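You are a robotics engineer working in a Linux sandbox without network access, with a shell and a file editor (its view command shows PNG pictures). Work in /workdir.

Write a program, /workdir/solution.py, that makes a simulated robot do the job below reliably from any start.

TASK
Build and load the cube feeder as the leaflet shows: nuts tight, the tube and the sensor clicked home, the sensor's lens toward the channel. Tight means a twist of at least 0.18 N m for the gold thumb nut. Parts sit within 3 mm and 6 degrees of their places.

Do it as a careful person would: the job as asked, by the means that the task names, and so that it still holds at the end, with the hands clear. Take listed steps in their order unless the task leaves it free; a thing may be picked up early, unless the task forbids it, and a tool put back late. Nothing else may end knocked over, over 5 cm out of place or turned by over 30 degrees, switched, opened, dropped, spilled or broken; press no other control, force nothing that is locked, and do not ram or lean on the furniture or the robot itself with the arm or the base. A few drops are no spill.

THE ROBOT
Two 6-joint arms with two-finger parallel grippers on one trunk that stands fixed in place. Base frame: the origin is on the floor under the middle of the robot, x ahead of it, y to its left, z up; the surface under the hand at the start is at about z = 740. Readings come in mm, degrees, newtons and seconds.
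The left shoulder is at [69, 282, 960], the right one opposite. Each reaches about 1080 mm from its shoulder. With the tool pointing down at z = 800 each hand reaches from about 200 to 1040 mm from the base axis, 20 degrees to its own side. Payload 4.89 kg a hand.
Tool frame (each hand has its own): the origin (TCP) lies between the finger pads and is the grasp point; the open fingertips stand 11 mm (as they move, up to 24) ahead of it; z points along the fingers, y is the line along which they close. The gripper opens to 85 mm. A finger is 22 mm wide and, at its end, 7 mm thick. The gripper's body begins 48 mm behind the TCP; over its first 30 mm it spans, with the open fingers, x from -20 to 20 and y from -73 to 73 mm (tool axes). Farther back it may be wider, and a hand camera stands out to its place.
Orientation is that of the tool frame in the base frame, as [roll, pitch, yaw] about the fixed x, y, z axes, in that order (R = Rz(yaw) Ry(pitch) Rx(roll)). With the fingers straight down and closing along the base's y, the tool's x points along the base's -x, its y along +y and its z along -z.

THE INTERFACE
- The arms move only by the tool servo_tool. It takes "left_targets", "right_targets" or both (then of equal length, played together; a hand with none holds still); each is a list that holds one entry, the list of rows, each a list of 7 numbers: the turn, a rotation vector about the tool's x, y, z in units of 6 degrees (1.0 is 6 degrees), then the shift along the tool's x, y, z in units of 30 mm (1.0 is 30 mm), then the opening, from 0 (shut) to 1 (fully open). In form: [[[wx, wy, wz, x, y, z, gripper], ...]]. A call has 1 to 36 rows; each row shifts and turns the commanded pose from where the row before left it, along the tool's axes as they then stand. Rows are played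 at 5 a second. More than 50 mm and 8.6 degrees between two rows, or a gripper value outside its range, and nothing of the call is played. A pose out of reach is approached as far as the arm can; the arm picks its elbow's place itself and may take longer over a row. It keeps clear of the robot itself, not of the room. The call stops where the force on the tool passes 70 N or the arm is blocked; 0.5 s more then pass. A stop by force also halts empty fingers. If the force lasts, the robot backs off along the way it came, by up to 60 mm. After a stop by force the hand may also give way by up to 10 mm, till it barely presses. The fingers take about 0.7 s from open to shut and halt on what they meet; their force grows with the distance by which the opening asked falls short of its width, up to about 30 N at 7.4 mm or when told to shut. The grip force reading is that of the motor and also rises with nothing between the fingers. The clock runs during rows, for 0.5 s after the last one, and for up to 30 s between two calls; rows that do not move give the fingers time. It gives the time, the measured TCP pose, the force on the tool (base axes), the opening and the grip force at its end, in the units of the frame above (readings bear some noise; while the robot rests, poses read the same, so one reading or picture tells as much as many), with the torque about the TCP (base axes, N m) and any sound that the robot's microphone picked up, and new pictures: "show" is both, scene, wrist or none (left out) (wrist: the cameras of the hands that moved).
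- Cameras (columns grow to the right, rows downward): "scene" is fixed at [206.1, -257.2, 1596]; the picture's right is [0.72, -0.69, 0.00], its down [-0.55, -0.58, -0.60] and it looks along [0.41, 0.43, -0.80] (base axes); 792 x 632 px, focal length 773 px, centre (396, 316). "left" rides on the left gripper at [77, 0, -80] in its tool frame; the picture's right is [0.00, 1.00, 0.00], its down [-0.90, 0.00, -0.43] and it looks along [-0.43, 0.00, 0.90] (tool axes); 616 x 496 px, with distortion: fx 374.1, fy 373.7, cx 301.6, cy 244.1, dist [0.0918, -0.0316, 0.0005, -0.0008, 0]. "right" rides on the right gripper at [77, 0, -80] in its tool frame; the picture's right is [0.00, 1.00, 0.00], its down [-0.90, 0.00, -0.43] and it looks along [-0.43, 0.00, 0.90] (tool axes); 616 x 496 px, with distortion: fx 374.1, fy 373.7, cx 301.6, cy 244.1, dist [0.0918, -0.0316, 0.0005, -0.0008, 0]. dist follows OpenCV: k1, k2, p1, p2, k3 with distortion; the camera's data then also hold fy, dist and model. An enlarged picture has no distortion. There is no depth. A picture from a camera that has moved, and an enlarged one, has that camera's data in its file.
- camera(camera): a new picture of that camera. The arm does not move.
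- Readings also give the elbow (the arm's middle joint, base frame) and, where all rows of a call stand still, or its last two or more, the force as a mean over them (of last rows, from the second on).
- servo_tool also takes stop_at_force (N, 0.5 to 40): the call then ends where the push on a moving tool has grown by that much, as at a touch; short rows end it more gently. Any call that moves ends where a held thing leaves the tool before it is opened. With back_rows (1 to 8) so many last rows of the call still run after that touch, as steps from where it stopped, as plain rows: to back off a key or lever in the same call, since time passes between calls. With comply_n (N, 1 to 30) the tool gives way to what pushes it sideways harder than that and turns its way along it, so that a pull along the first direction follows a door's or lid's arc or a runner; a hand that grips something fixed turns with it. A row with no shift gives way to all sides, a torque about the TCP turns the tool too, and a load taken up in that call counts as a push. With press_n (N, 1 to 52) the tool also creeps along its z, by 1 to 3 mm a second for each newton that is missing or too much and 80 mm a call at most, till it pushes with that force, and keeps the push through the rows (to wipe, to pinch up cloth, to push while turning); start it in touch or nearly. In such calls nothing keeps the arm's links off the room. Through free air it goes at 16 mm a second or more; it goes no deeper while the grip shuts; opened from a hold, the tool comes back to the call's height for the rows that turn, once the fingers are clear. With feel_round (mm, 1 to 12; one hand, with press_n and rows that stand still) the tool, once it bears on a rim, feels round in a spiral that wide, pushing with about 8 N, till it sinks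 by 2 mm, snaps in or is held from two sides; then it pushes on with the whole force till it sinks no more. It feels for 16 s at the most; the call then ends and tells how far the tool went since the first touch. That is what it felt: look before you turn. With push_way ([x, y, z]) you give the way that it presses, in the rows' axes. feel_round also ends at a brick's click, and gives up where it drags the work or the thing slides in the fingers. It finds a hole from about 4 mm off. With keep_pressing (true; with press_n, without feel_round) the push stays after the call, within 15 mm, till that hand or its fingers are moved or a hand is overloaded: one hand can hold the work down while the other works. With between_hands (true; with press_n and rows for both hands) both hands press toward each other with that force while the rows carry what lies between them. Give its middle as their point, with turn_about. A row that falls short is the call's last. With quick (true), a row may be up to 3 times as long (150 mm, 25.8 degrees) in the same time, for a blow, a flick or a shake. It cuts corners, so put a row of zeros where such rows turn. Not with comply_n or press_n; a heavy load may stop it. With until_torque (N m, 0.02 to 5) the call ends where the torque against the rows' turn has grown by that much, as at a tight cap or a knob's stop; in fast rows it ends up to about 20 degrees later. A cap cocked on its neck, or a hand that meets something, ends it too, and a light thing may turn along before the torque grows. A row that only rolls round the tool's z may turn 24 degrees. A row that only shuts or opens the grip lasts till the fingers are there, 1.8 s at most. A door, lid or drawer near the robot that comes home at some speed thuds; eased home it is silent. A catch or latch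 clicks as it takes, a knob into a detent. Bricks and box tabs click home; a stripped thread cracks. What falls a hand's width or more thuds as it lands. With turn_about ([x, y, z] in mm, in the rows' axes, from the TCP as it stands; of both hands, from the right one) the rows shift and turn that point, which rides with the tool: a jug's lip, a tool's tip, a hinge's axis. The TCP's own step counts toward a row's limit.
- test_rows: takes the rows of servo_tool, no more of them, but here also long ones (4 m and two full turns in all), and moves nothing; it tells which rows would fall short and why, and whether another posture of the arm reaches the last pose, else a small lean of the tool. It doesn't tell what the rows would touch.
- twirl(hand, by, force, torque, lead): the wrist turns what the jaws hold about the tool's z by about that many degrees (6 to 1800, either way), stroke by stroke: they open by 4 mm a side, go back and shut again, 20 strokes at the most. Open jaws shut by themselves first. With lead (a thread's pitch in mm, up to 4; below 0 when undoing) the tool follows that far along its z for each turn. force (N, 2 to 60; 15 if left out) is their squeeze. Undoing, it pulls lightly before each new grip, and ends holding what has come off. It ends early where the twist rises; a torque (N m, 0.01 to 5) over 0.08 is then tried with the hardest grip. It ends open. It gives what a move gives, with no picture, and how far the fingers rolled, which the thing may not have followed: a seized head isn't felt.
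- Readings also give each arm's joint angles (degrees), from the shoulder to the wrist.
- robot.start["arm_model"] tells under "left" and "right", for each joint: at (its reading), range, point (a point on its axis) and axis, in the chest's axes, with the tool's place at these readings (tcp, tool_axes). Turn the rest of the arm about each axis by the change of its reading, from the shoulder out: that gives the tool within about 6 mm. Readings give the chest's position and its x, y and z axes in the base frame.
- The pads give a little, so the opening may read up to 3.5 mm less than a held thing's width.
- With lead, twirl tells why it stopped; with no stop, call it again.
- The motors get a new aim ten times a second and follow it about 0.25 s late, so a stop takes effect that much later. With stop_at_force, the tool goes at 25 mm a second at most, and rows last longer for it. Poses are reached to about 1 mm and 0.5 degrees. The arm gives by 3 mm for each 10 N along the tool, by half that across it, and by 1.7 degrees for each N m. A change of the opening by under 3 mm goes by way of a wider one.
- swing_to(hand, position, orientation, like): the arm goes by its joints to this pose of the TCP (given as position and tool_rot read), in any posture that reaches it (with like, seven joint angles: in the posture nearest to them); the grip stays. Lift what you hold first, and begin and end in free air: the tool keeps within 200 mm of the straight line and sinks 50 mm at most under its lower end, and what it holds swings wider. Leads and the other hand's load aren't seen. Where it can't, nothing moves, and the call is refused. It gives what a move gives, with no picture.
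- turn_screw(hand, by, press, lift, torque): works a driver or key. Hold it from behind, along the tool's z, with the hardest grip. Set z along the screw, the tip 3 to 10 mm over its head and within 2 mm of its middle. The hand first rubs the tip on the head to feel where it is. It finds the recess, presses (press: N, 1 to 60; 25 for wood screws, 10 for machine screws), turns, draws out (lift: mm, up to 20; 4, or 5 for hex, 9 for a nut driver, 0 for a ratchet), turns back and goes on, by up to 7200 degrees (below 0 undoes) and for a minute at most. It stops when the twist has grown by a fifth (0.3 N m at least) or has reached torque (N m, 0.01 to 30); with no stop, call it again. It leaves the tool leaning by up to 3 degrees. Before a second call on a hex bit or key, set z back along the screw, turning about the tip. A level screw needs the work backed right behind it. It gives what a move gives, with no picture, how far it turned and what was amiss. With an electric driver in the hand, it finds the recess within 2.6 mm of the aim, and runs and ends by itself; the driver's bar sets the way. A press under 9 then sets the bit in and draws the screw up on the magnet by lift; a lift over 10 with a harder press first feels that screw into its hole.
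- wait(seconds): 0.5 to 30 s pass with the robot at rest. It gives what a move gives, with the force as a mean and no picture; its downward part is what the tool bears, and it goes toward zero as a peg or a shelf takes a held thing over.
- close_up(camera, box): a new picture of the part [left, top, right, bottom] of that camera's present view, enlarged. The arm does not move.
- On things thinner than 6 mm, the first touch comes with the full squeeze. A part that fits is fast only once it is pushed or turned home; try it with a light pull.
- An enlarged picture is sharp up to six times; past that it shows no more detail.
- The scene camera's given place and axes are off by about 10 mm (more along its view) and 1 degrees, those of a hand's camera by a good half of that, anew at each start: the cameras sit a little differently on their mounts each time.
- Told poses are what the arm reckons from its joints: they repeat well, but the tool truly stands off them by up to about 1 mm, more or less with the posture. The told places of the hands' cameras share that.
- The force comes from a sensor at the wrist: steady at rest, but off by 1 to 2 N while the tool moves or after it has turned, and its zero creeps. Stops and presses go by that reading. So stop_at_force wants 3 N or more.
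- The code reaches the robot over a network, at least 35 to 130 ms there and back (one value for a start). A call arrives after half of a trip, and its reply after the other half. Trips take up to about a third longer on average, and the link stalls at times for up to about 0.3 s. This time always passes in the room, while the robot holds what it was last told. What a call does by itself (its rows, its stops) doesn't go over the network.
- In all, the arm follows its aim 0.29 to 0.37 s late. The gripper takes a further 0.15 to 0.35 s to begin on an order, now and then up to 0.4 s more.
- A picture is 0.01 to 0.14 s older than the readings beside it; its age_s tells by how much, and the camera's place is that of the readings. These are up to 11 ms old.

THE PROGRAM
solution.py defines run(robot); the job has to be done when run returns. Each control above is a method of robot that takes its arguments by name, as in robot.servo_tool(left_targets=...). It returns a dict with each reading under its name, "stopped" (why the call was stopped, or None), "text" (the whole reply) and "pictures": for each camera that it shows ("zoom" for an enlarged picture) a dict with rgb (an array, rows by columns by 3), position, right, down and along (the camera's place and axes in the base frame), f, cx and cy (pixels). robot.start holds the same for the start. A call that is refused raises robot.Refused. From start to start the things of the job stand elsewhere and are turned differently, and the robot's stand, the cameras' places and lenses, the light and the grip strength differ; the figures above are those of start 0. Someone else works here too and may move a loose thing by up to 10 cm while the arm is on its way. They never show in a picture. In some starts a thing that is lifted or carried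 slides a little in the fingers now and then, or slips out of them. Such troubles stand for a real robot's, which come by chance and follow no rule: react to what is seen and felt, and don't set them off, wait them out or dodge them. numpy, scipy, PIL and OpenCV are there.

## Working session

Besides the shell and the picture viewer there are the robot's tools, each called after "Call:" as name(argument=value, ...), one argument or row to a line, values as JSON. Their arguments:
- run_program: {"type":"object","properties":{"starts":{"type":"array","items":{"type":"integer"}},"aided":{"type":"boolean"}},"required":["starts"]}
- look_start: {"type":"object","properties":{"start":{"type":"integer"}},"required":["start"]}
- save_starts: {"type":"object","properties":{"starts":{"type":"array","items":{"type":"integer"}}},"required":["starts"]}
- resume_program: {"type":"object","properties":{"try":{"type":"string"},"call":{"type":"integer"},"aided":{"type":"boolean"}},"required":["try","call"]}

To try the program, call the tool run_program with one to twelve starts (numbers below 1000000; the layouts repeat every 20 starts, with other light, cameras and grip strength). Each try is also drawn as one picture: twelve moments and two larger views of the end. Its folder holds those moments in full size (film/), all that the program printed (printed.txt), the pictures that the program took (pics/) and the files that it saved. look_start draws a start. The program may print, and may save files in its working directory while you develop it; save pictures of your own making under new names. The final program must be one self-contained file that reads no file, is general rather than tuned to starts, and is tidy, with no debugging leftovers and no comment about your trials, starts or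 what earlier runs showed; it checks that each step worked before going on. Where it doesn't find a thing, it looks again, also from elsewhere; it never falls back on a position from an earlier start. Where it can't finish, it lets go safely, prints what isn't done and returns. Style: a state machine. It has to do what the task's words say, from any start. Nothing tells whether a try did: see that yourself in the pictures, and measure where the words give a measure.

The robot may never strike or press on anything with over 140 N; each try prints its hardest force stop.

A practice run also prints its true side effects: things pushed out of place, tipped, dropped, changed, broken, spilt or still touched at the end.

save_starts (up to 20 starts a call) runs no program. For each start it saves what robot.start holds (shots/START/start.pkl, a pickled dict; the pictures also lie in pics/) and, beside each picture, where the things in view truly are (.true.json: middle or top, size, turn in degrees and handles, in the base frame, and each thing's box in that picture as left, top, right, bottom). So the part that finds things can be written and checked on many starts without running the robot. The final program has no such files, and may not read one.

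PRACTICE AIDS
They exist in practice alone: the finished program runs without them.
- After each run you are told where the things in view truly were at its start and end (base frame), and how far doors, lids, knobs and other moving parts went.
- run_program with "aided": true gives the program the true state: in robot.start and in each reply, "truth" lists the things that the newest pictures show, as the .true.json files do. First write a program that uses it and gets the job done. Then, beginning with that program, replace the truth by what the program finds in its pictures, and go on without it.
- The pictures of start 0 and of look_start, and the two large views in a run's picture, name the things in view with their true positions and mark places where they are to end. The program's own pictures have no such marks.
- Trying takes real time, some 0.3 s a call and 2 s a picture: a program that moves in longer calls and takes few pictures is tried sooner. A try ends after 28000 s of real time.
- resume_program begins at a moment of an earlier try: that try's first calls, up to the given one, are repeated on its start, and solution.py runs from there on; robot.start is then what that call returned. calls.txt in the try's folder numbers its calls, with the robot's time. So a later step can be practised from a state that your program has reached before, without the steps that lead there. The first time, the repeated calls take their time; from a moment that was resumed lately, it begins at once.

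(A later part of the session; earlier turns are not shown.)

```bash
cd /workdir; sed -n 1,480p solution.py
```

```text
import copy
import itertools
from collections import Counter
from dataclasses import dataclass
from enum import Enum, auto
from functools import cached_property, lru_cache

import cv2
import numpy as np
from scipy.optimize import least_squares
from scipy.spatial.transform import Rotation


# ---------------------------------------------------------------- poses
# Lengths are in mm and angles in degrees; a pose is a 4 x 4 matrix.

def shift(x=0.0, y=0.0, z=0.0):
    pose = np.eye(4)
    pose[:3, 3] = x, y, z
    return pose


def turn(x=0.0, y=0.0, z=0.0):
    """The pose that turns by a rotation vector."""
    pose = np.eye(4)
    pose[:3, :3] = cv2.Rodrigues(np.radians(np.array([x, y, z], float)))[0]
    return pose


def inverse(pose):
    back = np.eye(4)
    back[:3, :3] = pose[:3, :3].T
    back[:3, 3] = -pose[:3, 3] @ pose[:3, :3]
    return back


def apply(pose, points):
    return np.asarray(points, float) @ pose[:3, :3].T + pose[:3, 3]


def position(pose):
    return pose[:3, 3].copy()


def moved_to(pose, point):
    return shift(*(np.asarray(point) - pose[:3, 3])) @ pose


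def rotation_vector(pose):
    return Rotation.from_matrix(pose[:3, :3]).as_rotvec(degrees=True)


def angle_between(first, second):
    cosine = (np.sum(first[:3, :3] * second[:3, :3]) - 1) / 2
    return float(np.degrees(np.arccos(np.clip(cosine, -1, 1))))


def distance_between(first, second):
    return float(np.linalg.norm(first[:3, 3] - second[:3, 3]))


def near(first, second, distance, angle):
    return distance_between(first, second) < distance and angle_between(first, second) < angle


def heading(pose):
    return float(np.degrees(np.arctan2(pose[1, 0], pose[0, 0])))


def lean(pose):
    """The angle between a pose's z axis and the upward vertical."""
    return float(np.degrees(np.arccos(np.clip(pose[2, 2], -1, 1))))


def nudged(pose, change, pivot=(0, 0, 0)):
    """The pose shifted and turned (six numbers, outer axes) about one of its own points."""
    centre = apply(pose, pivot)
    return shift(*(centre + change[:3])) @ turn(*change[3:]) @ shift(*-centre) @ pose


def wrapped(angle):
    return (angle + 180) % 360 - 180


def unit(vectors):
    return vectors / (np.linalg.norm(vectors, axis=-1, keepdims=True) + 1e-12)


POINTING_DOWN = turn(y=180)     # the tool, fingers down, its camera on the robot's side


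# ---------------------------------------------------------------- shapes

def rectangle(x0, x1, y0, y1):
    return np.array([[x0, y0], [x1, y0], [x1, y1], [x0, y1]], float)


def square(side, x=0.0, y=0.0):
    return rectangle(x - side / 2, x + side / 2, y - side / 2, y + side / 2)


def circle(diameter, x=0.0, y=0.0):
    angles = np.linspace(0, 2 * np.pi, 23, endpoint=False)      # a prime number, out of step with any knurl
    return np.column_stack([x + diameter / 2 * np.cos(angles), y + diameter / 2 * np.sin(angles)])


@dataclass
class Block:
    """A convex solid: normals @ point <= offsets holds inside it."""
    corners: np.ndarray
    normals: np.ndarray
    offsets: np.ndarray
    painted: bool


class Shape:
    """A rigid thing as convex blocks and as points along its edges.

    Painted blocks bear the colour by which the thing is found.
    """

    def __init__(self, spacing):
        self.spacing = spacing
        self.blocks = []
        self._edges = []

    def edge(self, start, end, face, other_face, rounding=0.0, smooth=False):
        """An edge between two faces; a smooth one shows only in the outline."""
        count = max(1, int(np.linalg.norm(end - start) / self.spacing + 0.37))
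        for share in (np.arange(count) + 0.5) / count:
            self._edges.append([*(start + share * (end - start)), *unit(end - start),
                                *face, *other_face, smooth, rounding])

    @staticmethod
    def _sides(outline):
        runs = np.roll(outline, -1, axis=0) - outline
        return unit(np.column_stack([runs[:, 1], -runs[:, 0], np.zeros(len(runs))]))

    def loop(self, outline, z, facing=1, walls=False, rounding=0.0):
        """A level outline that faces up or down: a mark, a hole's rim or, with walls, a solid's."""
        corners = np.column_stack([outline, np.full(len(outline), z)])
        level = (0, 0, facing)
        for start, end, side in zip(corners, np.roll(corners, -1, axis=0), self._sides(outline)):
            self.edge(start, end, level, side if walls else level, rounding)
        return self

    def block(self, outline, z0, z1, painted=False):
        """A solid whose edges are not looked for."""
        sides = self._sides(outline)
        corners = np.array([[x, y, z] for z in (z0, z1) for x, y in outline])
        offsets = np.array([*np.sum(sides[:, :2] * outline, axis=1), z1, -z0])
        self.blocks.append(Block(corners, np.vstack([sides, [0, 0, 1], [0, 0, -1]]), offsets, painted))
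        return self

    def walls(self, outline, z0, z1, foot=True, rounding=0.0):
        """The edges of an upright solid."""
        sides, smooth = self._sides(outline), len(outline) > 8
        for (x, y), side, before in zip(outline, sides, np.roll(sides, 1, axis=0)):
            self.edge(np.array([x, y, z0]), np.array([x, y, z1]), side, before, 0.0 if smooth else rounding, smooth)
        if foot:
            self.loop(outline, z0, -1, True, rounding)
        return self.loop(outline, z1, 1, True, rounding)

    def prism(self, outline, z0, z1, painted=False, foot=True, rounding=0.0):
        return self.block(outline, z0, z1, painted).walls(outline, z0, z1, foot, rounding)

    def ring(self, outer, inner, z0, z1, painted=False):
        """A rectangular solid with a rectangular hole through it."""
        (x0, y0), (x1, y1), (u0, v0), (u1, v1) = outer[0], outer[2], inner[0], inner[2]
        for wall in ((x0, x1, y0, v0), (x0, x1, v1, y1), (x0, u0, y0, y1), (u1, x1, y0, y1)):
            self.block(rectangle(*wall), z0, z1, painted)
        return self.walls(outer, z0, z1)

    def join(self, other, pose):
        axes = pose[:3, :3].T
        for block in other.blocks:
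            normals = block.normals @ axes
            self.blocks.append(Block(apply(pose, block.corners), normals,
                                     block.offsets + normals @ pose[:3, 3], block.painted))
        if other._edges:
            table = other.table
            self._edges += np.column_stack([apply(pose, table[:, :3]), table[:, 3:6] @ axes, table[:, 6:9] @ axes,
                                            table[:, 9:12] @ axes, table[:, 12:]]).tolist()
        return self

    @cached_property
    def table(self):
        """One row for each edge point: place, direction, two face normals, smoothness, rounding."""
        return np.array(self._edges, float)

    @cached_property
    def corners(self):
        return np.vstack([block.corners for block in self.blocks])

    @cached_property
    def middle(self):
        return (self.corners.min(axis=0) + self.corners.max(axis=0)) / 2

    @cached_property
    def size(self):
        return np.ptp(self.corners, axis=0)

    @cached_property
    def radius(self):
        return float(np.linalg.norm(self.corners - self.middle, axis=1).max())

    def entries(self, eye, sights, grown=0.0):
        """For each block, at what multiple of each line of sight it is entered (all in the shape's frame)."""
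        found = []
        for block in self.blocks:
            rate = sights @ block.normals.T + 1e-12
            crossing = (block.offsets + grown - block.normals @ eye) / rate
            enter = np.where(rate < 0, crossing, 0).max(axis=1, initial=0)
            leave = np.where(rate > 0, crossing, np.inf).min(axis=1)
            found.append(np.where(enter < leave, enter, np.inf))
        return np.array(found)

    def hides(self, points, eye, grown=-0.15):
        return self.entries(eye, points - eye, grown).min(axis=0) < 1

    def seen_from(self, eye):
        """The rows of the edge points that show from a point in the shape's frame."""
        table = self.table
        sight = eye - table[:, :3]
        first = np.sum(sight * table[:, 6:9], axis=1) > 0
        second = np.sum(sight * table[:, 9:12], axis=1) > 0
        rows = np.flatnonzero(np.where(table[:, 12] > 0, first != second, first | second))
        return rows[~self.hides(table[rows, :3], eye)]

    def rounded(self, rows, eye):
        """Where these edge points appear to be, given that the edges are rounded off."""
        table = self.table[rows]
        first, second, sight = table[:, 6:9], table[:, 9:12], eye - table[:, :3]
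        grazed = unit(np.cross(table[:, 3:6], sight))
        grazed *= np.sign(np.sum(grazed * (first + second), axis=1, keepdims=True))
        outline = np.sum(sight * first, axis=1) * np.sum(sight * second, axis=1) < 0
        bulge = np.where(outline[:, None], grazed, unit(first + second))
        return table[:, :3] + table[:, 13:] * (bulge - first - second)

    def gaps(self, points):
        """How far each point (in the shape's frame) is from it, at the least."""
        return np.min([(points @ block.normals.T - block.offsets).max(axis=1) for block in self.blocks], axis=0)


# ---------------------------------------------------------------- the kit
# A part's origin is the middle of its foot. The feeder's x runs along the channel to the outlet.

FLOOR = 18      # the height of the channel's floor


def feeder_shape():
    shape = Shape(5).prism(rectangle(-104.3, 104.3, -74.3, 74.3), 0, 10.4, foot=False, rounding=0.9)
    channel = rectangle(-98, 99.7, -23.9, 23.9)
    shape.block(channel, 10.4, FLOOR).loop(channel, 10.4, -1, walls=True)
    shape.prism(rectangle(-98, -88.3, -13.9, 13.9), FLOOR, 44.3, painted=True)
    shape.ring(square(21, 74.85, 47.87), square(12.6, 74.85, 47.87), 10.4, 22)
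    arrow = np.array([(42.5, -3), (70, -3), (70, -9), (87.3, 0), (70, 9), (70, 3), (42.5, 3)])
    shape.loop(arrow - (0, 48.1), 10.4)
    for side in (-1, 1):
        wall = sorted((13.9 * side, 23.9 * side))
        shape.prism(rectangle(-98, 29.85, *wall), FLOOR, 44.3, foot=False)
        shape.prism(rectangle(29.85, 99.7, *wall), FLOOR, 25.3, foot=False)
        shape.prism(circle(18, 0, 56 * side), 10.4, 44.9, foot=False)
        shape.prism(circle(6, 0, 56 * side), 44.9, 63.8, foot=False)
        for end in (-1, 1):
            shape.prism(square(18, 113.7 * end, 50 * side), 0, 3.6, foot=False, rounding=0.9)
    return shape


def leaflet_shape():
    """The sheet leans back from the middle of its lower edge, along y, onto a prop; the wall stands behind it."""
    shape = Shape(8).join(Shape(8).prism(rectangle(-210, 210, 0, 303), -2, 0, painted=True, foot=False), SHEET)
    shape.join(Shape(8).block(np.array([(3, 0), (193, 0), (149, 263)], float), -210, 210), turn(z=90) @ turn(x=90))
    return shape.block(rectangle(-900, 900, 195, 250), 0, 900)


def pusher_shape():
    shape = Shape(2.5).prism(rectangle(-35, 35, -12.5, 12.5), 0, 24, painted=True, rounding=0.5)
    return shape.prism(circle(9.5, -23), 24, 35).prism(circle(18, -23), 35, 49.5)


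def sensor_shape():
    shape = Shape(1.5).prism(square(11.6), 0, 14).prism(rectangle(-11, 11, -12, 12), 14, 44, painted=True, rounding=2.3)
    triangle = np.array([(0, -8.3), (6.85, 7.3), (-6.85, 7.3)])
    shape.loop(triangle, 44.1).block(triangle, 44, 44.1)
    return shape.join(Shape(1.5).block(circle(11), 0, 0.1), shift(0, -12, 23.5) @ turn(x=90))


def bridge_shape():
    shape = Shape(3).ring(rectangle(-25, 25, -70, 70), square(27.5), 0, 8, painted=True)
    shape.ring(square(44.2), square(34.6), 8, 22, painted=True).loop(square(38.1), 22)
    return shape.loop(square(27.5), 0).loop(circle(7.75, 0, 56), 8).loop(circle(7.75, 0, -56), 8)


def nut_shape():
    return Shape(2).prism(circle(14), 0, 5, painted=True).prism(circle(25.5), 5, 15, painted=True).loop(circle(6.6), 15)


def tube_shape():
    return Shape(3).ring(square(34.2), square(27.5), 0, 62, painted=True).loop(square(27.5), 0)


def cube_shape():
    return Shape(2).prism(square(25), 0, 25, painted=True, rounding=0.8)


def weight_shape():
    shape = Shape(2).prism(square(24.6), 0, 17.7, rounding=0.4).prism(circle(7.6), 17.7, 28.3, painted=True)
    return shape.prism(circle(16), 28.3, 44.3, painted=True, rounding=1)


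def stand_shape():
    return Shape(3).prism(square(50), 0, 5, painted=True).ring(square(21), square(12.6), 5, 17, painted=True)


SHEET = shift(z=1.5) @ turn(x=61)
UPRIGHT = (np.eye(4),)
UPSIDE_DOWN = (turn(x=180),)
SIDEWAYS = (turn(x=90), turn(x=-90), turn(y=90), turn(y=-90))


@dataclass(frozen=True)
class Handle:
    """A place where a part can be gripped."""
    point: tuple
    width: float
    twist: int      # the jaws' turn about the part's z
    roll: int       # 90 where they close along its z
    flat: float     # how far from the point a pad still has a hold


def handles(points, width, twists, roll=0, flat=0.0):
    return tuple(Handle(point, width, twist, roll, flat) for point in points for twist in twists)


@dataclass(frozen=True, eq=False)
class Kind:
    name: str
    shape: Shape
    colour: str
    symmetry: int               # the turn about its z that leaves it the same
    rests: tuple = UPRIGHT      # the ways it may lie
    alike: tuple = UPRIGHT      # the ways up in which it is the same
    count: int = 1
    handles: tuple = ()         # by which it is fitted
    spare_handles: tuple = ()   # by which it is freed or stood up

    def same_poses(self, pose):
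        """The poses that look like this one."""
        return [pose @ shift(*self.shape.middle) @ way @ turn(z=twist) @ shift(*-self.shape.middle)
                for way in self.alike for twist in range(0, 360, max(self.symmetry, 30))]

    def either_way(self, pose):
        """This pose and, for an upright thing that has a front and a back, the one easily mistaken for it."""
        return [pose, pose @ turn(z=180)] if self.symmetry == 360 and lean(pose) < 30 else [pose]

    def right_way_up(self, pose):
        """Of the poses that look like this one, the most upright; a round thing gets a level y axis."""
        pose = min(self.same_poses(pose), key=lambda same: round(lean(same), 3))
        return pose @ turn(z=np.degrees(np.arctan2(pose[2, 1], pose[2, 0]))) if self.symmetry == ROUND else pose

    def turned_like(self, pose, other):
        """A pose of this kind, turned as its symmetry allows so as to be nearest to another."""
        twist = heading(inverse(pose) @ other)
        return pose @ turn(z=round(twist / self.symmetry) * self.symmetry)


ROUND = 1
ALONG_Y, ALONG_X = (0, 180), (90, 270)
QUARTERS = ALONG_Y + ALONG_X

FEEDER = Kind("feeder", feeder_shape(), "red", 360)
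LEAFLET = Kind("leaflet", leaflet_shape(), "cream", 360)
STAND = Kind("sensor stand", stand_shape(), "tan", 90)
PUSHER = Kind("pusher", pusher_shape(), "blue", 360, UPRIGHT + SIDEWAYS + (turn(y=153),),
              handles=handles([(-23, 0, 42)], 18, range(90, 271, 30)),
              spare_handles=handles([(x, 0, 12) for x in (-22, 0, 22)], 25, ALONG_Y, flat=7)
              + handles([(x, 0, 12) for x in (2, 22)], 24, ALONG_Y, roll=90, flat=7)
              + handles([(0, 0, 12)], 70, ALONG_X, flat=7) + handles([(-23, 0, 42)], 18, QUARTERS))
SENSOR = Kind("sensor", sensor_shape(), "green", 360, UPRIGHT + SIDEWAYS + UPSIDE_DOWN,
              handles=handles([(0, 0, 31)], 22, ALONG_X) + handles([(0, 0, 39)], 24, ALONG_Y),
              spare_handles=handles([(0, 0, 23), (0, 0, 35)], 22, ALONG_X, flat=5)
              + handles([(0, 0, 23), (0, 0, 35)], 24, ALONG_Y, flat=5) + handles([(0, 0, 22)], 44, ALONG_Y, roll=90))
BRIDGE = Kind("bridge", bridge_shape(), "orange", 180, UPRIGHT + (turn(x=80), turn(y=90)) + UPSIDE_DOWN,
              handles=handles([(0, 0, 20)], 44.2, QUARTERS),
              spare_handles=handles([(0, y, 4) for y in (-56, -28, 0, 28, 56)], 50, ALONG_X)
              + handles([(0, 0, 20)], 44.2, QUARTERS))
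NUT = Kind("nut", nut_shape(), "gold", ROUND, UPRIGHT + SIDEWAYS[2:3] + UPSIDE_DOWN, count=2,
           handles=handles([(0, 0, 13.5)], 25.5, range(0, 360, 30)),
           spare_handles=handles([(0, 0, 7), (0, 0, 12)], 25.5, range(0, 360, 30))
           + handles([(0, 0, 1.5)], 14, range(0, 360, 30)) + handles([(0, 0, 7.5)], 15, ALONG_Y, roll=90, flat=5))
TUBE = Kind("tube", tube_shape(), "glass", 90, UPRIGHT + SIDEWAYS[:1],
            handles=handles([(0, 0, 44)], 34.2, QUARTERS),
            spare_handles=handles([(0, 0, z) for z in (14, 31, 48)], 34.2, QUARTERS, flat=9)
            + handles([(0, 0, 31)], 62, ALONG_Y, roll=90, flat=9))
END_FOR_END = shift(z=TUBE.shape.size[2]) @ turn(x=180)     # the tube's ends look alike, but only one clicks
CUBES = [Kind(f"{name} cube", cube_shape(), colour, 90, UPRIGHT, UPRIGHT + SIDEWAYS + UPSIDE_DOWN,
              handles=handles([(0, 0, 21)], 25, QUARTERS),
              spare_handles=handles([(0, 0, 12.5)], 25, QUARTERS, flat=9))
         for name, colour in (("purple", "purple"), ("white", "cream"), ("pink", "pink"))]
WEIGHT = Kind("weight", weight_shape(), "black", 90, UPRIGHT + SIDEWAYS[:1],
              handles=handles([(0, 0, 36)], 16, range(0, 360, 45)),
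              spare_handles=handles([(0, 0, 9)], 25, QUARTERS, flat=5) + handles([(0, 0, 36)], 16, QUARTERS)
              + handles([(0, 0, 22.25)], 44.5, ALONG_Y, roll=90))
LOOSE_KINDS = [PUSHER, SENSOR, BRIDGE, NUT, STAND, TUBE, *CUBES, WEIGHT]


class Joint(Enum):
    LAID = auto()
    CLICKED = auto()
    SCREWED = auto()
    DROPPED = auto()


@dataclass(frozen=True)
class Step:
    """One step of the leaflet. The seat, and the rim that the part passes first, are in the frame of its base."""
    title: str
    kind: Kind
    joint: Joint
    base: Kind
    seat: tuple
    rim: float


PUSHER_PLACE = -51.4    # its middle, as the leaflet shows it
PUSHER_LEAD = 1.7       # it is set this much nearer to the tube, where it checks the first cube's bounce
SHOVE = Step("first cube shoved under the tube", PUSHER, Joint.LAID, FEEDER, (PUSHER_PLACE + 2.6, 0, FLOOR), 44.5)
STEPS = [
    Step("pusher in the channel", PUSHER, Joint.LAID, FEEDER, (PUSHER_PLACE + PUSHER_LEAD, 0, FLOOR), 44.5),
    Step("sensor clicked into its socket", SENSOR, Joint.CLICKED, FEEDER, (74.85, 47.87, 10), 22),
    Step("bridge on the studs", BRIDGE, Joint.LAID, FEEDER, (0, 0, 45), 65),
    Step("first nut tight", NUT, Joint.SCREWED, FEEDER, (0, -56, 53), 65),
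    Step("second nut tight", NUT, Joint.SCREWED, FEEDER, (0, 56, 53), 65),
    Step("tube clicked into the bridge", TUBE, Joint.CLICKED, BRIDGE, (0, 0, 8), 22),
    *(Step(f"{cube.name} in the tube", cube, Joint.DROPPED, BRIDGE, (0, 0, 25 * layer - 27), 70)
      for layer, cube in enumerate(CUBES)),
    Step("weight on the cubes", WEIGHT, Joint.LAID, BRIDGE, (0, 0, 47.3), 70),
]


# ---------------------------------------------------------------- pictures

CONTRAST = np.array([[1 / 3, 1.0, 0.5], [1 / 3, 0.0, -1.0], [1 / 3, -1.0, 0.5]], np.float32)
EDGE_CONTRAST = 3.0
COLOURS = {     # hue and its tolerance, saturation range, brightness range; the table is a grey of 1
    "red": (3, 8, 0.45, 1, 0.3, 9),
    "orange": (20, 9, 0.55, 1, 0.2, 9),
    "tan": (31, 7, 0.25, 0.55, 0.3, 9),
    "gold": (43, 10, 0.5, 1, 0.2, 9),
    "cream": (47, 28, 0.04, 0.25, 0.45, 9),
    "green": (128, 22, 0.25, 1, 0.2, 9),
    "glass": (205, 22, 0.05, 0.38, 0.45, 9),
    "blue": (215, 12, 0.4, 1, 0.2, 9),
    "purple": (270, 18, 0.25, 1, 0.2, 9),
    "pink": (338, 13, 0.22, 0.7, 0.3, 9),
    "black": (0, 180, 0, 0.4, 0, 0.5),
    "vivid": (0, 180, 0.45, 1, 0.3, 9),
}


class View:
    """One picture and the pose of its camera. tint is the table's colour in that camera."""

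    def __init__(self, rgb, focal, centre, lens, pose, tint):
        self.rgb, self.focal, self.centre, self.lens, self.pose, self.tint = rgb, focal, centre, lens, pose, tint
        self.size = np.array(rgb.shape[1::-1])
        self.screens = []       # (shape, pose in the camera's frame) of what may hide things

    def about(self, point, radius, resolution):
        """The part of the picture about a point, at so many pixels per mm."""
        middle, half, scale = self.project(point), radius * self.scale_at(point), resolution / self.scale_at(point)
        low = np.clip(np.rint(middle - half), 0, self.size - 8).astype(int)
        high = np.clip(np.rint(middle + half), low + 8, self.size).astype(int)
        rgb = cv2.resize(self.rgb[low[1]:high[1], low[0]:high[0]], None, fx=scale, fy=scale,
                         interpolation=cv2.INTER_AREA if scale < 1 else cv2.INTER_CUBIC)
        view = View(rgb, self.focal * scale, (self.centre - low + 0.5) * scale - 0.5, self.lens, self.pose, self.tint)
        view.screens = self.screens
        return view
```

```bash
cd /workdir; sed -n 480,960p solution.py
```

```text
    def pixels(self, points):
        """Where points in the camera's frame show."""
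        flat = points[..., :2] / np.maximum(points[..., 2:], 1.0)
        if self.lens is not None:
            k1, k2, p1, p2, k3 = self.lens
            x, y = flat[..., 0], flat[..., 1]
            r2 = np.minimum(x * x + y * y, 1.5)
            gain = 1 + r2 * (k1 + r2 * (k2 + r2 * k3))
            flat = np.stack([x * gain + 2 * p1 * x * y + p2 * (r2 + 2 * x * x),
                             y * gain + 2 * p2 * x * y + p1 * (r2 + 2 * y * y)], axis=-1)
        return flat * self.focal + self.centre

    def project(self, points):
        return self.pixels(apply(inverse(self.pose), points))

    def rays(self, pixels):
        """Directions of sight in the base frame."""
        flat = (np.asarray(pixels, float).reshape(-1, 2) - self.centre) / self.focal
        if self.lens is not None:
            flat = cv2.undistortPoints(flat[:, None], np.eye(3), self.lens)[:, 0]
        return unit(np.column_stack([flat, np.ones(len(flat))])) @ self.pose[:3, :3].T

    def on_level(self, pixels, z):
        """The points at height z that show at these pixels."""
        rays = self.rays(pixels)
        return self.pose[:3, 3] + rays * ((z - self.pose[2, 3]) / np.minimum(rays[:, 2:], -1e-3))

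    def inside(self, pixels, border=0):
        return np.all((pixels >= border) & (pixels <= self.size - 1 - border), axis=-1)

    def scale_at(self, point):
        """Pixels per mm at a point."""
        return self.focal[0] / max(apply(inverse(self.pose), point)[2], 1.0)

    def behind(self, solids):
        """The same view, aware that these (shape, pose) may hide things."""
        view = copy.copy(self)
        view.screens = self.screens + [(shape, inverse(self.pose) @ pose) for shape, pose in solids]
        return view

    def screened(self, points):
        """Which points (in the camera's frame) lie behind a screen."""
        hidden = np.zeros(len(points), bool)
        for shape, pose in self.screens:
            back = inverse(pose)
            hidden |= shape.hides(apply(back, points), back[:3, 3], grown=0.8)
        return hidden

    def shows(self, points):
        """Which points (in the base frame) are in plain view."""
        return self.inside(self.project(points)) & ~self.screened(apply(inverse(self.pose), points))

    def edge_points(self, shape, relative):
        """The edge points that show of a shape at a camera-frame pose, their pixels and their normals."""
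        eye = inverse(relative)[:3, 3]
        rows = shape.seen_from(eye)
        own = shape.rounded(rows, eye)
        points = apply(relative, own)
        pixels = self.pixels(points)
        along = self.pixels(points + 0.1 * shape.table[rows, 3:6] @ relative[:3, :3].T) - pixels
        end_on = np.linalg.norm(along, axis=1) < 0.02 * self.focal[0] / np.maximum(points[:, 2], 1.0)
        keep = self.inside(pixels, 3) & ~end_on & (points[:, 2] > 10) & ~self.screened(points)
        return own[keep], pixels[keep], unit(along[keep, ::-1] * (1, -1))

    def sample(self, image, pixels):
        flat = pixels.reshape(len(pixels), -1, 2).astype(np.float32)
        values = cv2.remap(image, flat[..., 0], flat[..., 1], cv2.INTER_LINEAR, borderMode=cv2.BORDER_REPLICATE)
        return values.reshape(pixels.shape[:-1] + image.shape[2:])

    @cached_property
    def smooth(self):
        return cv2.GaussianBlur(self.rgb, (0, 0), 0.9)

    @cached_property
    def tones(self):
        tones = cv2.cvtColor(np.maximum(cv2.GaussianBlur(self.rgb, (0, 0), 1.2), 1) / self.tint, cv2.COLOR_RGB2HSV)
        return cv2.split(tones)

    def coloured(self, colour):
        """Which pixels bear a colour."""
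        hue, saturation, brightness = self.tones
        middle, tolerance, palest, deepest, darkest, lightest = COLOURS[colour]
        found = ((np.abs(wrapped(hue - middle)) <= tolerance) & (saturation >= palest) & (saturation <= deepest)
                 & (brightness >= darkest) & (brightness <= lightest))
        if colour == "cream":
            found |= (self.smooth.max(axis=2) > 240) & (saturation <= deepest)
        return found

    def changed_since(self, earlier, level):
        """Which pixels differ from those of an earlier picture from about the same place."""
        marks = self.size * rectangle(0.2, 0.8, 0.2, 0.7)
        warp = cv2.getPerspectiveTransform(np.float32(earlier.project(self.on_level(marks, level))), np.float32(marks))
        old = cv2.warpPerspective(earlier.smooth, warp, self.size, borderMode=cv2.BORDER_REPLICATE)
        old *= np.median((self.smooth + 1) / (old + 1), axis=(0, 1))
        excess = np.maximum(self.smooth - cv2.dilate(old, None), cv2.erode(old, None) - self.smooth)
        return np.any(excess > 5 + 0.04 * old, axis=2)

    @cached_property
    def edge_maps(self):
        """For eight directions of the normal, how clearly an edge runs near each pixel (0 to 1)."""
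        soft = cv2.transform(cv2.GaussianBlur(self.rgb, (0, 0), 1.3), CONTRAST.T)
        dx, dy = cv2.Sobel(soft, -1, 1, 0, scale=0.25), cv2.Sobel(soft, -1, 0, 1, scale=0.25)
        xx, xy, yy = (cv2.transform(product, np.ones((1, 3))) for product in (dx * dx, dx * dy, dy * dy))
        across = [np.sqrt(np.abs(float(np.cos(a) ** 2) * xx + float(np.sin(2 * a)) * xy + float(np.sin(a) ** 2) * yy))
                  for a in np.arange(8) * np.pi / 8]
        maps = []
        for index, slope in enumerate(across):
            crest = cv2.dilate(slope, np.ones((7, 7), np.uint8))
            maps.append(np.maximum(slope - 1.5 * across[index - 4], 0) / (crest + EDGE_CONTRAST))
        return np.array(maps)

    def mute_known_edges(self):
        """Lets the edges of the screens count for little, so that a clear thing stands out before them."""
        for shape, relative in self.screens:
            if len(shape.table):
                table = shape.table[shape.seen_from(inverse(relative)[:3, 3])]
                ends = np.stack([self.pixels(apply(relative, table[:, :3] + way * shape.spacing * table[:, 3:6]))
                                 for way in (-0.6, 0.6)], axis=1)
                across, down = (ends[:, 1] - ends[:, 0]).T
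                for index, edge_map in enumerate(self.edge_maps):
                    alike = np.abs(np.cos(np.arctan2(down, across) - index * np.pi / 8)) < 0.45
                    cv2.polylines(edge_map, list(np.rint(ends[alike]).astype(np.int32)), False, 0.15, thickness=4)

    def best_slide(self, shape, relative, span):
        """The shift in the picture, up to span pixels, that best lays a shape on edges, and its merit."""
        _, pixels, normals = self.edge_points(shape, relative)
        if len(pixels) < 8:
            return np.zeros(2), 0.0
        every = len(pixels) // 200 + 1
        pixels, normals = np.rint(pixels[::every]).astype(int), normals[::every]
        directions = np.rint(np.arctan2(normals[:, 1], normals[:, 0]) * 8 / np.pi).astype(int) % 8
        steps = 2 * np.arange(-int(span / 2), int(span / 2) + 1)
        columns = np.clip(pixels[:, :1] + steps, 0, self.size[0] - 1)
        rows = np.clip(pixels[:, 1:] + steps, 0, self.size[1] - 1)
        merits = self.edge_maps[directions[:, None, None], rows[:, :, None], columns[:, None]].mean(axis=0)
        row, column = np.unravel_index(merits.argmax(), merits.shape)
        return np.array([steps[column], steps[row]], float), float(merits[row, column])

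    def find_edges(self, pixels, normals, reach):
        """For each point the offset along its normal to the likeliest edge, and that edge's contrast."""
        steps = np.arange(-int(reach) - 3, int(reach) + 4)
        tangents = normals[:, ::-1] * (1, -1)
        grid = (pixels[:, None, None] + steps[:, None, None] * normals[:, None, None]
                + np.arange(-3, 3.1, 1.5)[:, None] * tangents[:, None, None])
        profile = self.sample(self.smooth, grid).mean(axis=2)
        slope = np.linalg.norm((profile[:, 2:] - profile[:, :-2]) @ CONTRAST, axis=2)
        before, here, after = slope[:, :-2], slope[:, 1:-1], slope[:, 2:]
        peaks = (here >= before) & (here > after)
        merit = peaks * np.sqrt(here) * np.exp(-0.5 * (steps[2:-2] / (0.8 * reach)) ** 2)
        pick = np.arange(len(pixels)), merit.argmax(axis=1)
        bend = np.minimum(before[pick] - 2 * here[pick] + after[pick], -1e-6)
        offsets = steps[2:-2][pick[1]] + np.clip(0.5 * (before[pick] - after[pick]) / bend, -0.5, 0.5)
        return offsets, here[pick] * peaks[pick]


def fit_edges(sights, spread, reaches=(8, 5, 3, 2)):
    """Finds the numbers that lay shapes' edges on those in pictures.

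    Each sight is (view, shape, placing), where placing(numbers) is the shape's pose in the camera's
    frame. The numbers start at zero and are expected within about spread of it (zero holds one fixed).
    Returns the numbers and, for each sight, the share of its edge points that met an edge.
    """
    spread = np.asarray(spread, float)
    free = np.flatnonzero(spread)
    numbers = np.zeros(len(spread))
    for reach in reaches:
        slopes, offsets, contrasts = [], [], []
        for view, shape, placing in sights:
            points, pixels, normals = view.edge_points(shape, placing(numbers))
            offset, contrast = view.find_edges(pixels, normals, reach) if len(points) else (np.zeros(0),) * 2
            tried = [view.pixels(apply(placing(numbers + 0.01 * step), points)) for step in np.eye(len(spread))[free]]
            slopes.append(np.sum((np.array(tried) - pixels) * normals, axis=2).T / 0.01)
            offsets.append(offset)
            contrasts.append(contrast)
        slope, offset, contrast = np.vstack(slopes), np.concatenate(offsets), np.concatenate(contrasts)
        trust = np.clip((contrast - 0.6 * EDGE_CONTRAST) / (2 * EDGE_CONTRAST), 0, 1)
        prior = 4 / spread[free] ** 2
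        change = np.zeros(len(free))
        for scale in np.geomspace(reach, max(0.5, reach / 5), 6):
            weight = trust / (1 + ((offset - slope @ change) / scale) ** 2) ** 2 / max(1.0, scale) ** 2
            change = np.linalg.solve(slope.T * weight @ slope + np.diag(prior),
                                     slope.T @ (weight * offset) - prior * numbers[free])
        numbers[free] += change
    shares = [float(np.mean((np.abs(offset - slope @ change) < 1.5) & (contrast > EDGE_CONTRAST)))
              if len(offset) > 8 else 0.0 for slope, offset, contrast in zip(slopes, offsets, contrasts)]
    return numbers, shares


# ---------------------------------------------------------------- finding things

TABLE_HEIGHT = 740.0            # as told; the feeder's foot gives it exactly
LYING = (8, 8, 0, 0, 0, 8)      # how far a fit may shift and turn a thing that lies flat
STANDING = (2, 2, 1, 0, 0, 1)   # the same for a thing that is fixed
ASKEW = (8, 8, 12, 1, 1, 3)     # the same, as seen by a camera that is not yet calibrated
ENCLOSED = (2, 2, 3, 0, 0, 3)   # the same for a cube in the tube
SLIDING = (0.5, 1, 4, 0, 0, 4)  # the same between the fingers, in the tool's axes
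SWINGING = (4, 1, 4, 0.5, 8, 4)
PROPPED = (3, 3, 3, 4, 4, 4)    # the same for a thing that rests on others
TUMBLED = (5, 5, 5, 10, 10, 10)


@dataclass(eq=False)
class Thing:
    kind: Kind
    pose: np.ndarray
    edges: float = 1.0          # the share of its edges that a picture bore out
    colour: float = 1.0         # how well its colour filled its outline there
    ranged: bool = False        # whether it was seen from several sides

    @property
    def solid(self):
        return self.kind.shape, self.pose

    @property
    def middle(self):
        return apply(self.pose, self.kind.shape.middle)

    @property
    def corners(self):
        return apply(self.pose, self.kind.shape.corners)

    @property
    def points(self):
        return apply(self.pose, self.kind.shape.table[:, :3])

    @property
    def merit(self):
        return self.edges + 0.5 * self.colour

    @property
    def sure(self):
        return self.edges > 0.5 and self.colour > 0.3 and self.merit > 0.9

    @property
    def likely(self):
        """Enough where the thing is expected: a clear or pale one needn't stand out by its colour there."""
        return self.sure or self.edges > 0.7

    @property
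    def doubtful(self):
        return not self.ranged and self.edges < (0.85 if lean(self.pose) > 5 else 0.75)

    def is_gone_from(self, view):
        """Whether its place is in plain view, and shows neither its colour nor its edges."""
        return (view.shows(self.corners).mean() > 0.8
                and colour_overlap(view, self.kind, self.pose) < 0.5 * self.colour - 0.1
                and refit([view], self.kind, self.pose, STANDING).edges < 0.7)


def colour_overlap(view, kind, pose):
    """Overlap (0 to 1) between where a thing at this pose would show its colour and where that shows."""
    outline = view.project(apply(pose, np.vstack([block.corners for block in kind.shape.blocks if block.painted])))
    low, high = outline.min(axis=0), outline.max(axis=0)
    pixels = low + (high - low) * np.array(list(itertools.product(np.linspace(-0.15, 1.15, 36), repeat=2)))
    pixels = np.rint(pixels[view.inside(pixels)]).astype(int)
    if len(pixels) < 20:
        return 0.0
    rays, eye = view.rays(pixels), position(view.pose)
    entries = kind.shape.entries(apply(inverse(pose), eye), rays @ pose[:3, :3])
    hit = np.isfinite(entries.min(axis=0))
    expected = hit & np.array([block.painted for block in kind.shape.blocks])[entries.argmin(axis=0)]
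    reach = np.where(hit, entries.min(axis=0), 3000)
    plain = ~view.screened(rays @ view.pose[:3, :3] * reach[:, None])
    shown = view.coloured(kind.colour)[pixels[:, 1], pixels[:, 0]]
    vivid = hit & view.coloured("vivid")[pixels[:, 1], pixels[:, 0]]
    return np.sum(expected & shown & plain) / max(np.sum((expected | shown | vivid) & plain), 20)


def refit(views, kind, pose, spread=LYING, reach=2.5):
    """The thing as it shows near a pose; its edges are looked for within reach (mm) of where they are due."""
    pivot = kind.shape.middle
    widest = np.clip(reach * views[0].scale_at(apply(pose, pivot)), 3, 30)
    sights = [(view, kind.shape, lambda change, back=inverse(view.pose): back @ nudged(pose, change, pivot))
              for view in views]
    numbers, edges = fit_edges(sights, spread, np.geomspace(widest, 2, 5))
    found = nudged(pose, numbers, pivot)
    return Thing(kind, found, np.mean(edges), np.mean([colour_overlap(view, kind, found) for view in views]))


def slid(view, kind, pose, span):
    """The pose shifted levelly, by up to span (mm), onto the edges that suit it best, and its merit."""
    middle = apply(pose, kind.shape.middle)
    slide, merit = view.best_slide(kind.shape, inverse(view.pose) @ pose, span * view.scale_at(middle))
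    return merit, shift(*(view.on_level(view.project(middle) + slide, middle[2])[0] - middle)) @ pose


def best_match(view, kind, guesses, span, spread=LYING, kept=3):
    """The best fit of a kind, from rough guesses at its pose."""
    middle = np.mean([apply(pose, kind.shape.middle) for pose in guesses], axis=0)
    small = view.about(middle, 2 * kind.shape.radius + span, max(50 / kind.shape.radius, 1.0))
    ranked = sorted((slid(small, kind, pose, span) for pose in guesses), key=lambda entry: -entry[0])
    rough = [refit([small], kind, pose, spread) for _, pose in ranked[:kept]]
    return max((refit([view], kind, thing.pose, spread, reach=1) for thing in rough), key=lambda thing: thing.merit)


def held_match(view, kind, tool, held):
    """The best fit of a part between the fingers, where it may have slid or swung since it lay at held."""
    relative, pivot = inverse(view.pose) @ tool, apply(inverse(held), (0, 0, 15))
    middle = apply(tool @ held, kind.shape.middle)
    scale = view.scale_at(middle)
    small = view.about(middle, 150, 2)

    def slid_along_pads(start):
        slide, merit = small.best_slide(kind.shape, relative @ start, 24)
        x, _, z = np.append(slide / 2, 0) @ relative[:3, :3]
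        return merit, shift(x, 0, z) @ start

    def fitted(start, spread):
        numbers, (edges,) = fit_edges([(view, kind.shape, lambda change: relative @ nudged(start, change, pivot))],
                                      spread, np.geomspace(2 * scale, 2, 6))
        pose = tool @ nudged(start, numbers, pivot)
        return Thing(kind, pose, edges, colour_overlap(view, kind, pose))

    def likelihood(thing):
        slide = np.linalg.norm(apply(thing.pose, pivot) - apply(tool @ held, pivot))
        return thing.merit - 0.005 * (slide + angle_between(thing.pose, tool @ held))

    sunk = [shift(*-drop * tool[2, :3] * (1, 0, 1)) @ held for drop in (0, 3.5, 7)]
    guesses = [nudged(start, np.array([0, 0, 0, 0, swing, 0]), pivot)
               for start in sunk[::2] for swing in range(-30, 31, 6)]
    ranked = sorted(map(slid_along_pads, guesses), key=lambda entry: -entry[0])
    straight = max((fitted(start, SLIDING) for start in sunk), key=likelihood)
    swung = max((fitted(start, SWINGING) for _, start in ranked[:4]), key=likelihood)
    gain = likelihood(swung) - likelihood(straight)
    needed = 0.2 if near(swung.pose, straight.pose, 4, 4.5) else 0.12
    return swung if gain > needed and not near(swung.pose, straight.pose, 2.5, 2.2) else straight


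def paint_of(kind):
    """The middle of a kind's painted blocks, and about how large an area they show."""
    corners = np.vstack([block.corners for block in kind.shape.blocks if block.painted])
    sides = np.sort(np.ptp(corners, axis=0))
    return (corners.min(axis=0) + corners.max(axis=0)) / 2, sides[1] * sides[2]


def blobs(mask):
    """The pixels of each patch of a mask."""
    mask = mask.astype(np.uint8)
    for way in (cv2.MORPH_CLOSE, cv2.MORPH_OPEN):
        mask = cv2.morphologyEx(mask, way, None)
    _, labels, stats, _ = cv2.connectedComponentsWithStats(mask)
    return [np.argwhere(labels.T == label) for label in np.flatnonzero(stats[:, cv2.CC_STAT_AREA] > 20) if label]


def patches(view, kind, level):
    """Points where a patch of a kind's colour and size shows against a free level, likeliest first."""
    middle, area = paint_of(kind)
    mask, found = view.coloured(kind.colour), []
    if kind.colour == LEAFLET.colour and mask.any():    # such a patch may run into the leaflet or the feeder's plate
        known = np.zeros(mask.shape, np.uint8)
        known[mask] = ~view.shows(view.on_level(np.argwhere(mask)[:, ::-1], level + 2))
        mask &= cv2.dilate(known, None, iterations=3) == 0
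    for pixels in blobs(mask):
        pixel = pixels.mean(axis=0)
        point = view.on_level(pixel, level + middle[2])[0]
        size = len(pixels) / view.scale_at(point) ** 2 / area
        whole = view.inside(pixel, kind.shape.radius * view.scale_at(point))
        if 0.12 < size < 3.5 and whole and view.shows(view.on_level(pixel, level + 2))[0]:
            found.append((abs(np.log(size)), point))
    return [point for _, point in sorted(found, key=lambda entry: entry[0])]


def turnings(kind, rest, step):
    """A way of lying, turned about the vertical in every way that makes a difference."""
    return [turn(z=angle) @ rest for angle in range(0, kind.symmetry if abs(rest[2, 2]) > 0.5 else 360, step)]


def resting(kind, rest):
    """The pose of a thing that lies in one of its ways on the level z = 0."""
    return shift(z=-apply(rest, kind.shape.corners)[:, 2].min()) @ rest


def identify(view, kind, point, level):
    """The best account of a patch as a thing of this kind that rests on a level."""
    pixel, paint = view.project(point), paint_of(kind)[0]
    matches = []
    for rest in kind.rests:
        rest = shift(z=level) @ resting(kind, rest)
        place = view.on_level(pixel, apply(rest, paint)[2])[0]
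        guesses = [moved_to(way, place) @ shift(*-paint)
                   for way in turnings(kind, rest, 5 if kind.shape.radius > 60 else 10)]
        matches.append(best_match(view, kind, guesses, span=max(8, min(kind.shape.radius / 5, 15))))
    return max(matches, key=lambda thing: thing.merit)


def locate(views, kind, point):
    """The best fit of a kind that lies anyhow near a point: matched in the first view, ranged by the others."""
    shape = kind.shape
    coarse, fine = ([view.about(point, 2 * shape.radius + 25, pixels / min(shape.radius, 50)) for view in views]
                    for pixels in (30, 60))
    for view in coarse:
        view.mute_known_edges()

    def plainness(pose):
        return views[0].shows(apply(pose, (shape.corners + shape.middle) / 2)).mean()

    def support(pose):
        return sum(view.best_slide(shape, inverse(view.pose) @ pose, 2)[1] for view in coarse[1:]) * plainness(pose)

    def ranged(pose):
        pose = refit(fine[:1], kind, pose, TUMBLED, reach=shape.radius / 8).pose
        sight = unit(apply(pose, shape.middle) - position(views[0].pose))
        return refit(fine, kind, max((shift(*sight * way) @ pose for way in range(-36, 37, 3)), key=support), TUMBLED)

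    tilts = [turn(x, y) for x, y in itertools.product(range(-36, 37, 12), repeat=2) if np.hypot(x, y) < 45]
    guesses = [slid(coarse[0], kind, moved_to(tilt @ way, point) @ shift(*-shape.middle), shape.radius / 2 + 8)
               for rest in kind.rests for way in turnings(kind, rest, 12) for tilt in tilts]
    guesses.sort(key=lambda guess: -guess[0] * plainness(guess[1]))
    rough = sorted((ranged(pose) for _, pose in guesses[:40]), key=lambda thing: -thing.merit * plainness(thing.pose))
    return max((refit(views, kind, thing.pose, TUMBLED, reach=1) for thing in rough[:4]), key=lambda thing: thing.merit)


def sight_feeder(view, pose):
    """The feeder as it shows near a pose to a camera that is not yet calibrated."""
    sight = unit(apply(pose, FEEDER.shape.middle) - position(view.pose))
    guesses = [shift(*depth * sight) @ pose @ turn(z=twist) for depth in range(-42, 43, 6) for twist in (-3, 0, 3)]
    return refit([view], FEEDER, best_match(view, FEEDER, guesses, span=40, spread=ASKEW, kept=5).pose, ASKEW)


def foot_line(view, seat):
    """How far toward the outlet of its seat the first cube's foot meets the floor; None if it doesn't show."""
    offsets = np.arange(-6, 12, 0.2)
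    floor = apply(seat, [[(12.5 + x, y, 0) for y in range(-8, 9)] for x in offsets])
    _, green, blue = (view.sample(view.smooth, view.project(floor)).mean(axis=1) / view.tint).T
    purple = np.maximum(blue - green, 0)
    fall = purple[:-6] - purple[6:]
    return offsets[3 + fall.argmax()] if fall.max() > 0.013 else None


def find_leaflet(views, feeder):
    """The leaflet, which stands beyond the feeder and faces the robot; None if it doesn't show."""
    rim = [((x, 0, 0), (0, 10, 0)) for x in range(-200, 201, 20)]
    rim += [((210 * side, y, 0), (-10 * side, 0, 0)) for side in (-1, 1) for y in range(10, 200, 20)]
    places, inward = np.array(rim, float).transpose(1, 0, 2)
    feet = position(feeder) + list(itertools.product(range(90, 400, 10), range(-300, 301, 12), [0]))
    papers = [cv2.GaussianBlur(view.coloured(LEAFLET.colour).astype(np.float32), (0, 0), 3) for view in views]
    matches = []
    for angle in range(-120, -59, 4):
        merits = np.zeros(len(feet))
        for view, paper in zip(views, papers):
            within, without = (view.project(feet[:, None] + apply(turn(z=angle) @ SHEET, places + way * inward))
                               for way in (1, -1))
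            merits += np.sum((view.sample(paper, within) - view.sample(paper, without)) * view.inside(without), axis=1)
        matches.append((merits.max(), shift(*feet[merits.argmax()]) @ turn(z=angle)))
    merit, pose = max(matches, key=lambda match: match[0])
    return refit(views, LEAFLET, pose, reach=6) if merit > 12 else None


# ---------------------------------------------------------------- the gripper

FULL_OPENING = 85.0
BARELY_OPEN = 1.0


def fingertip(opening):
    """How far ahead of the TCP the fingertips stand; they swing on links."""
    return np.sqrt(57.15 ** 2 - (opening / 2 - 5.6) ** 2) - 32.55


def finger_boxes(opening):
    """The fingers as boxes (x0, x1, y0, y1, z0, z1) in the tool's frame."""
    tip, half = fingertip(opening), opening / 2
    boxes = []
    for side in (-1, 1):
        for width, inner, outer, back, front in ((11, 0, 6.6, 6.5, 0), (11, 0, 13.5, 43, 6.5), (18, 3, 31, 72, 43)):
            across = sorted((side * (half + inner), side * (half + outer)))
            boxes.append((-width, width, *across, tip - back, tip - front))
    return boxes


PALM = (-20, 20, -35, 35, -48, -48)
BODY_BOXES = [(-20, 20, -73, 73, -80, -48), (-56, 40, -40, 40, -125, -80), (40, 100, -15, 15, -120, -78),
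              (-40, 40, -40, 40, -205, -125), (-55, 55, -55, 55, -300, -205)]


@lru_cache(maxsize=None)
def finger_shape(opening):
    shape = Shape(1)
    for *outline, z0, z1 in finger_boxes(opening):
        shape.block(rectangle(*outline), z0, z1)
```

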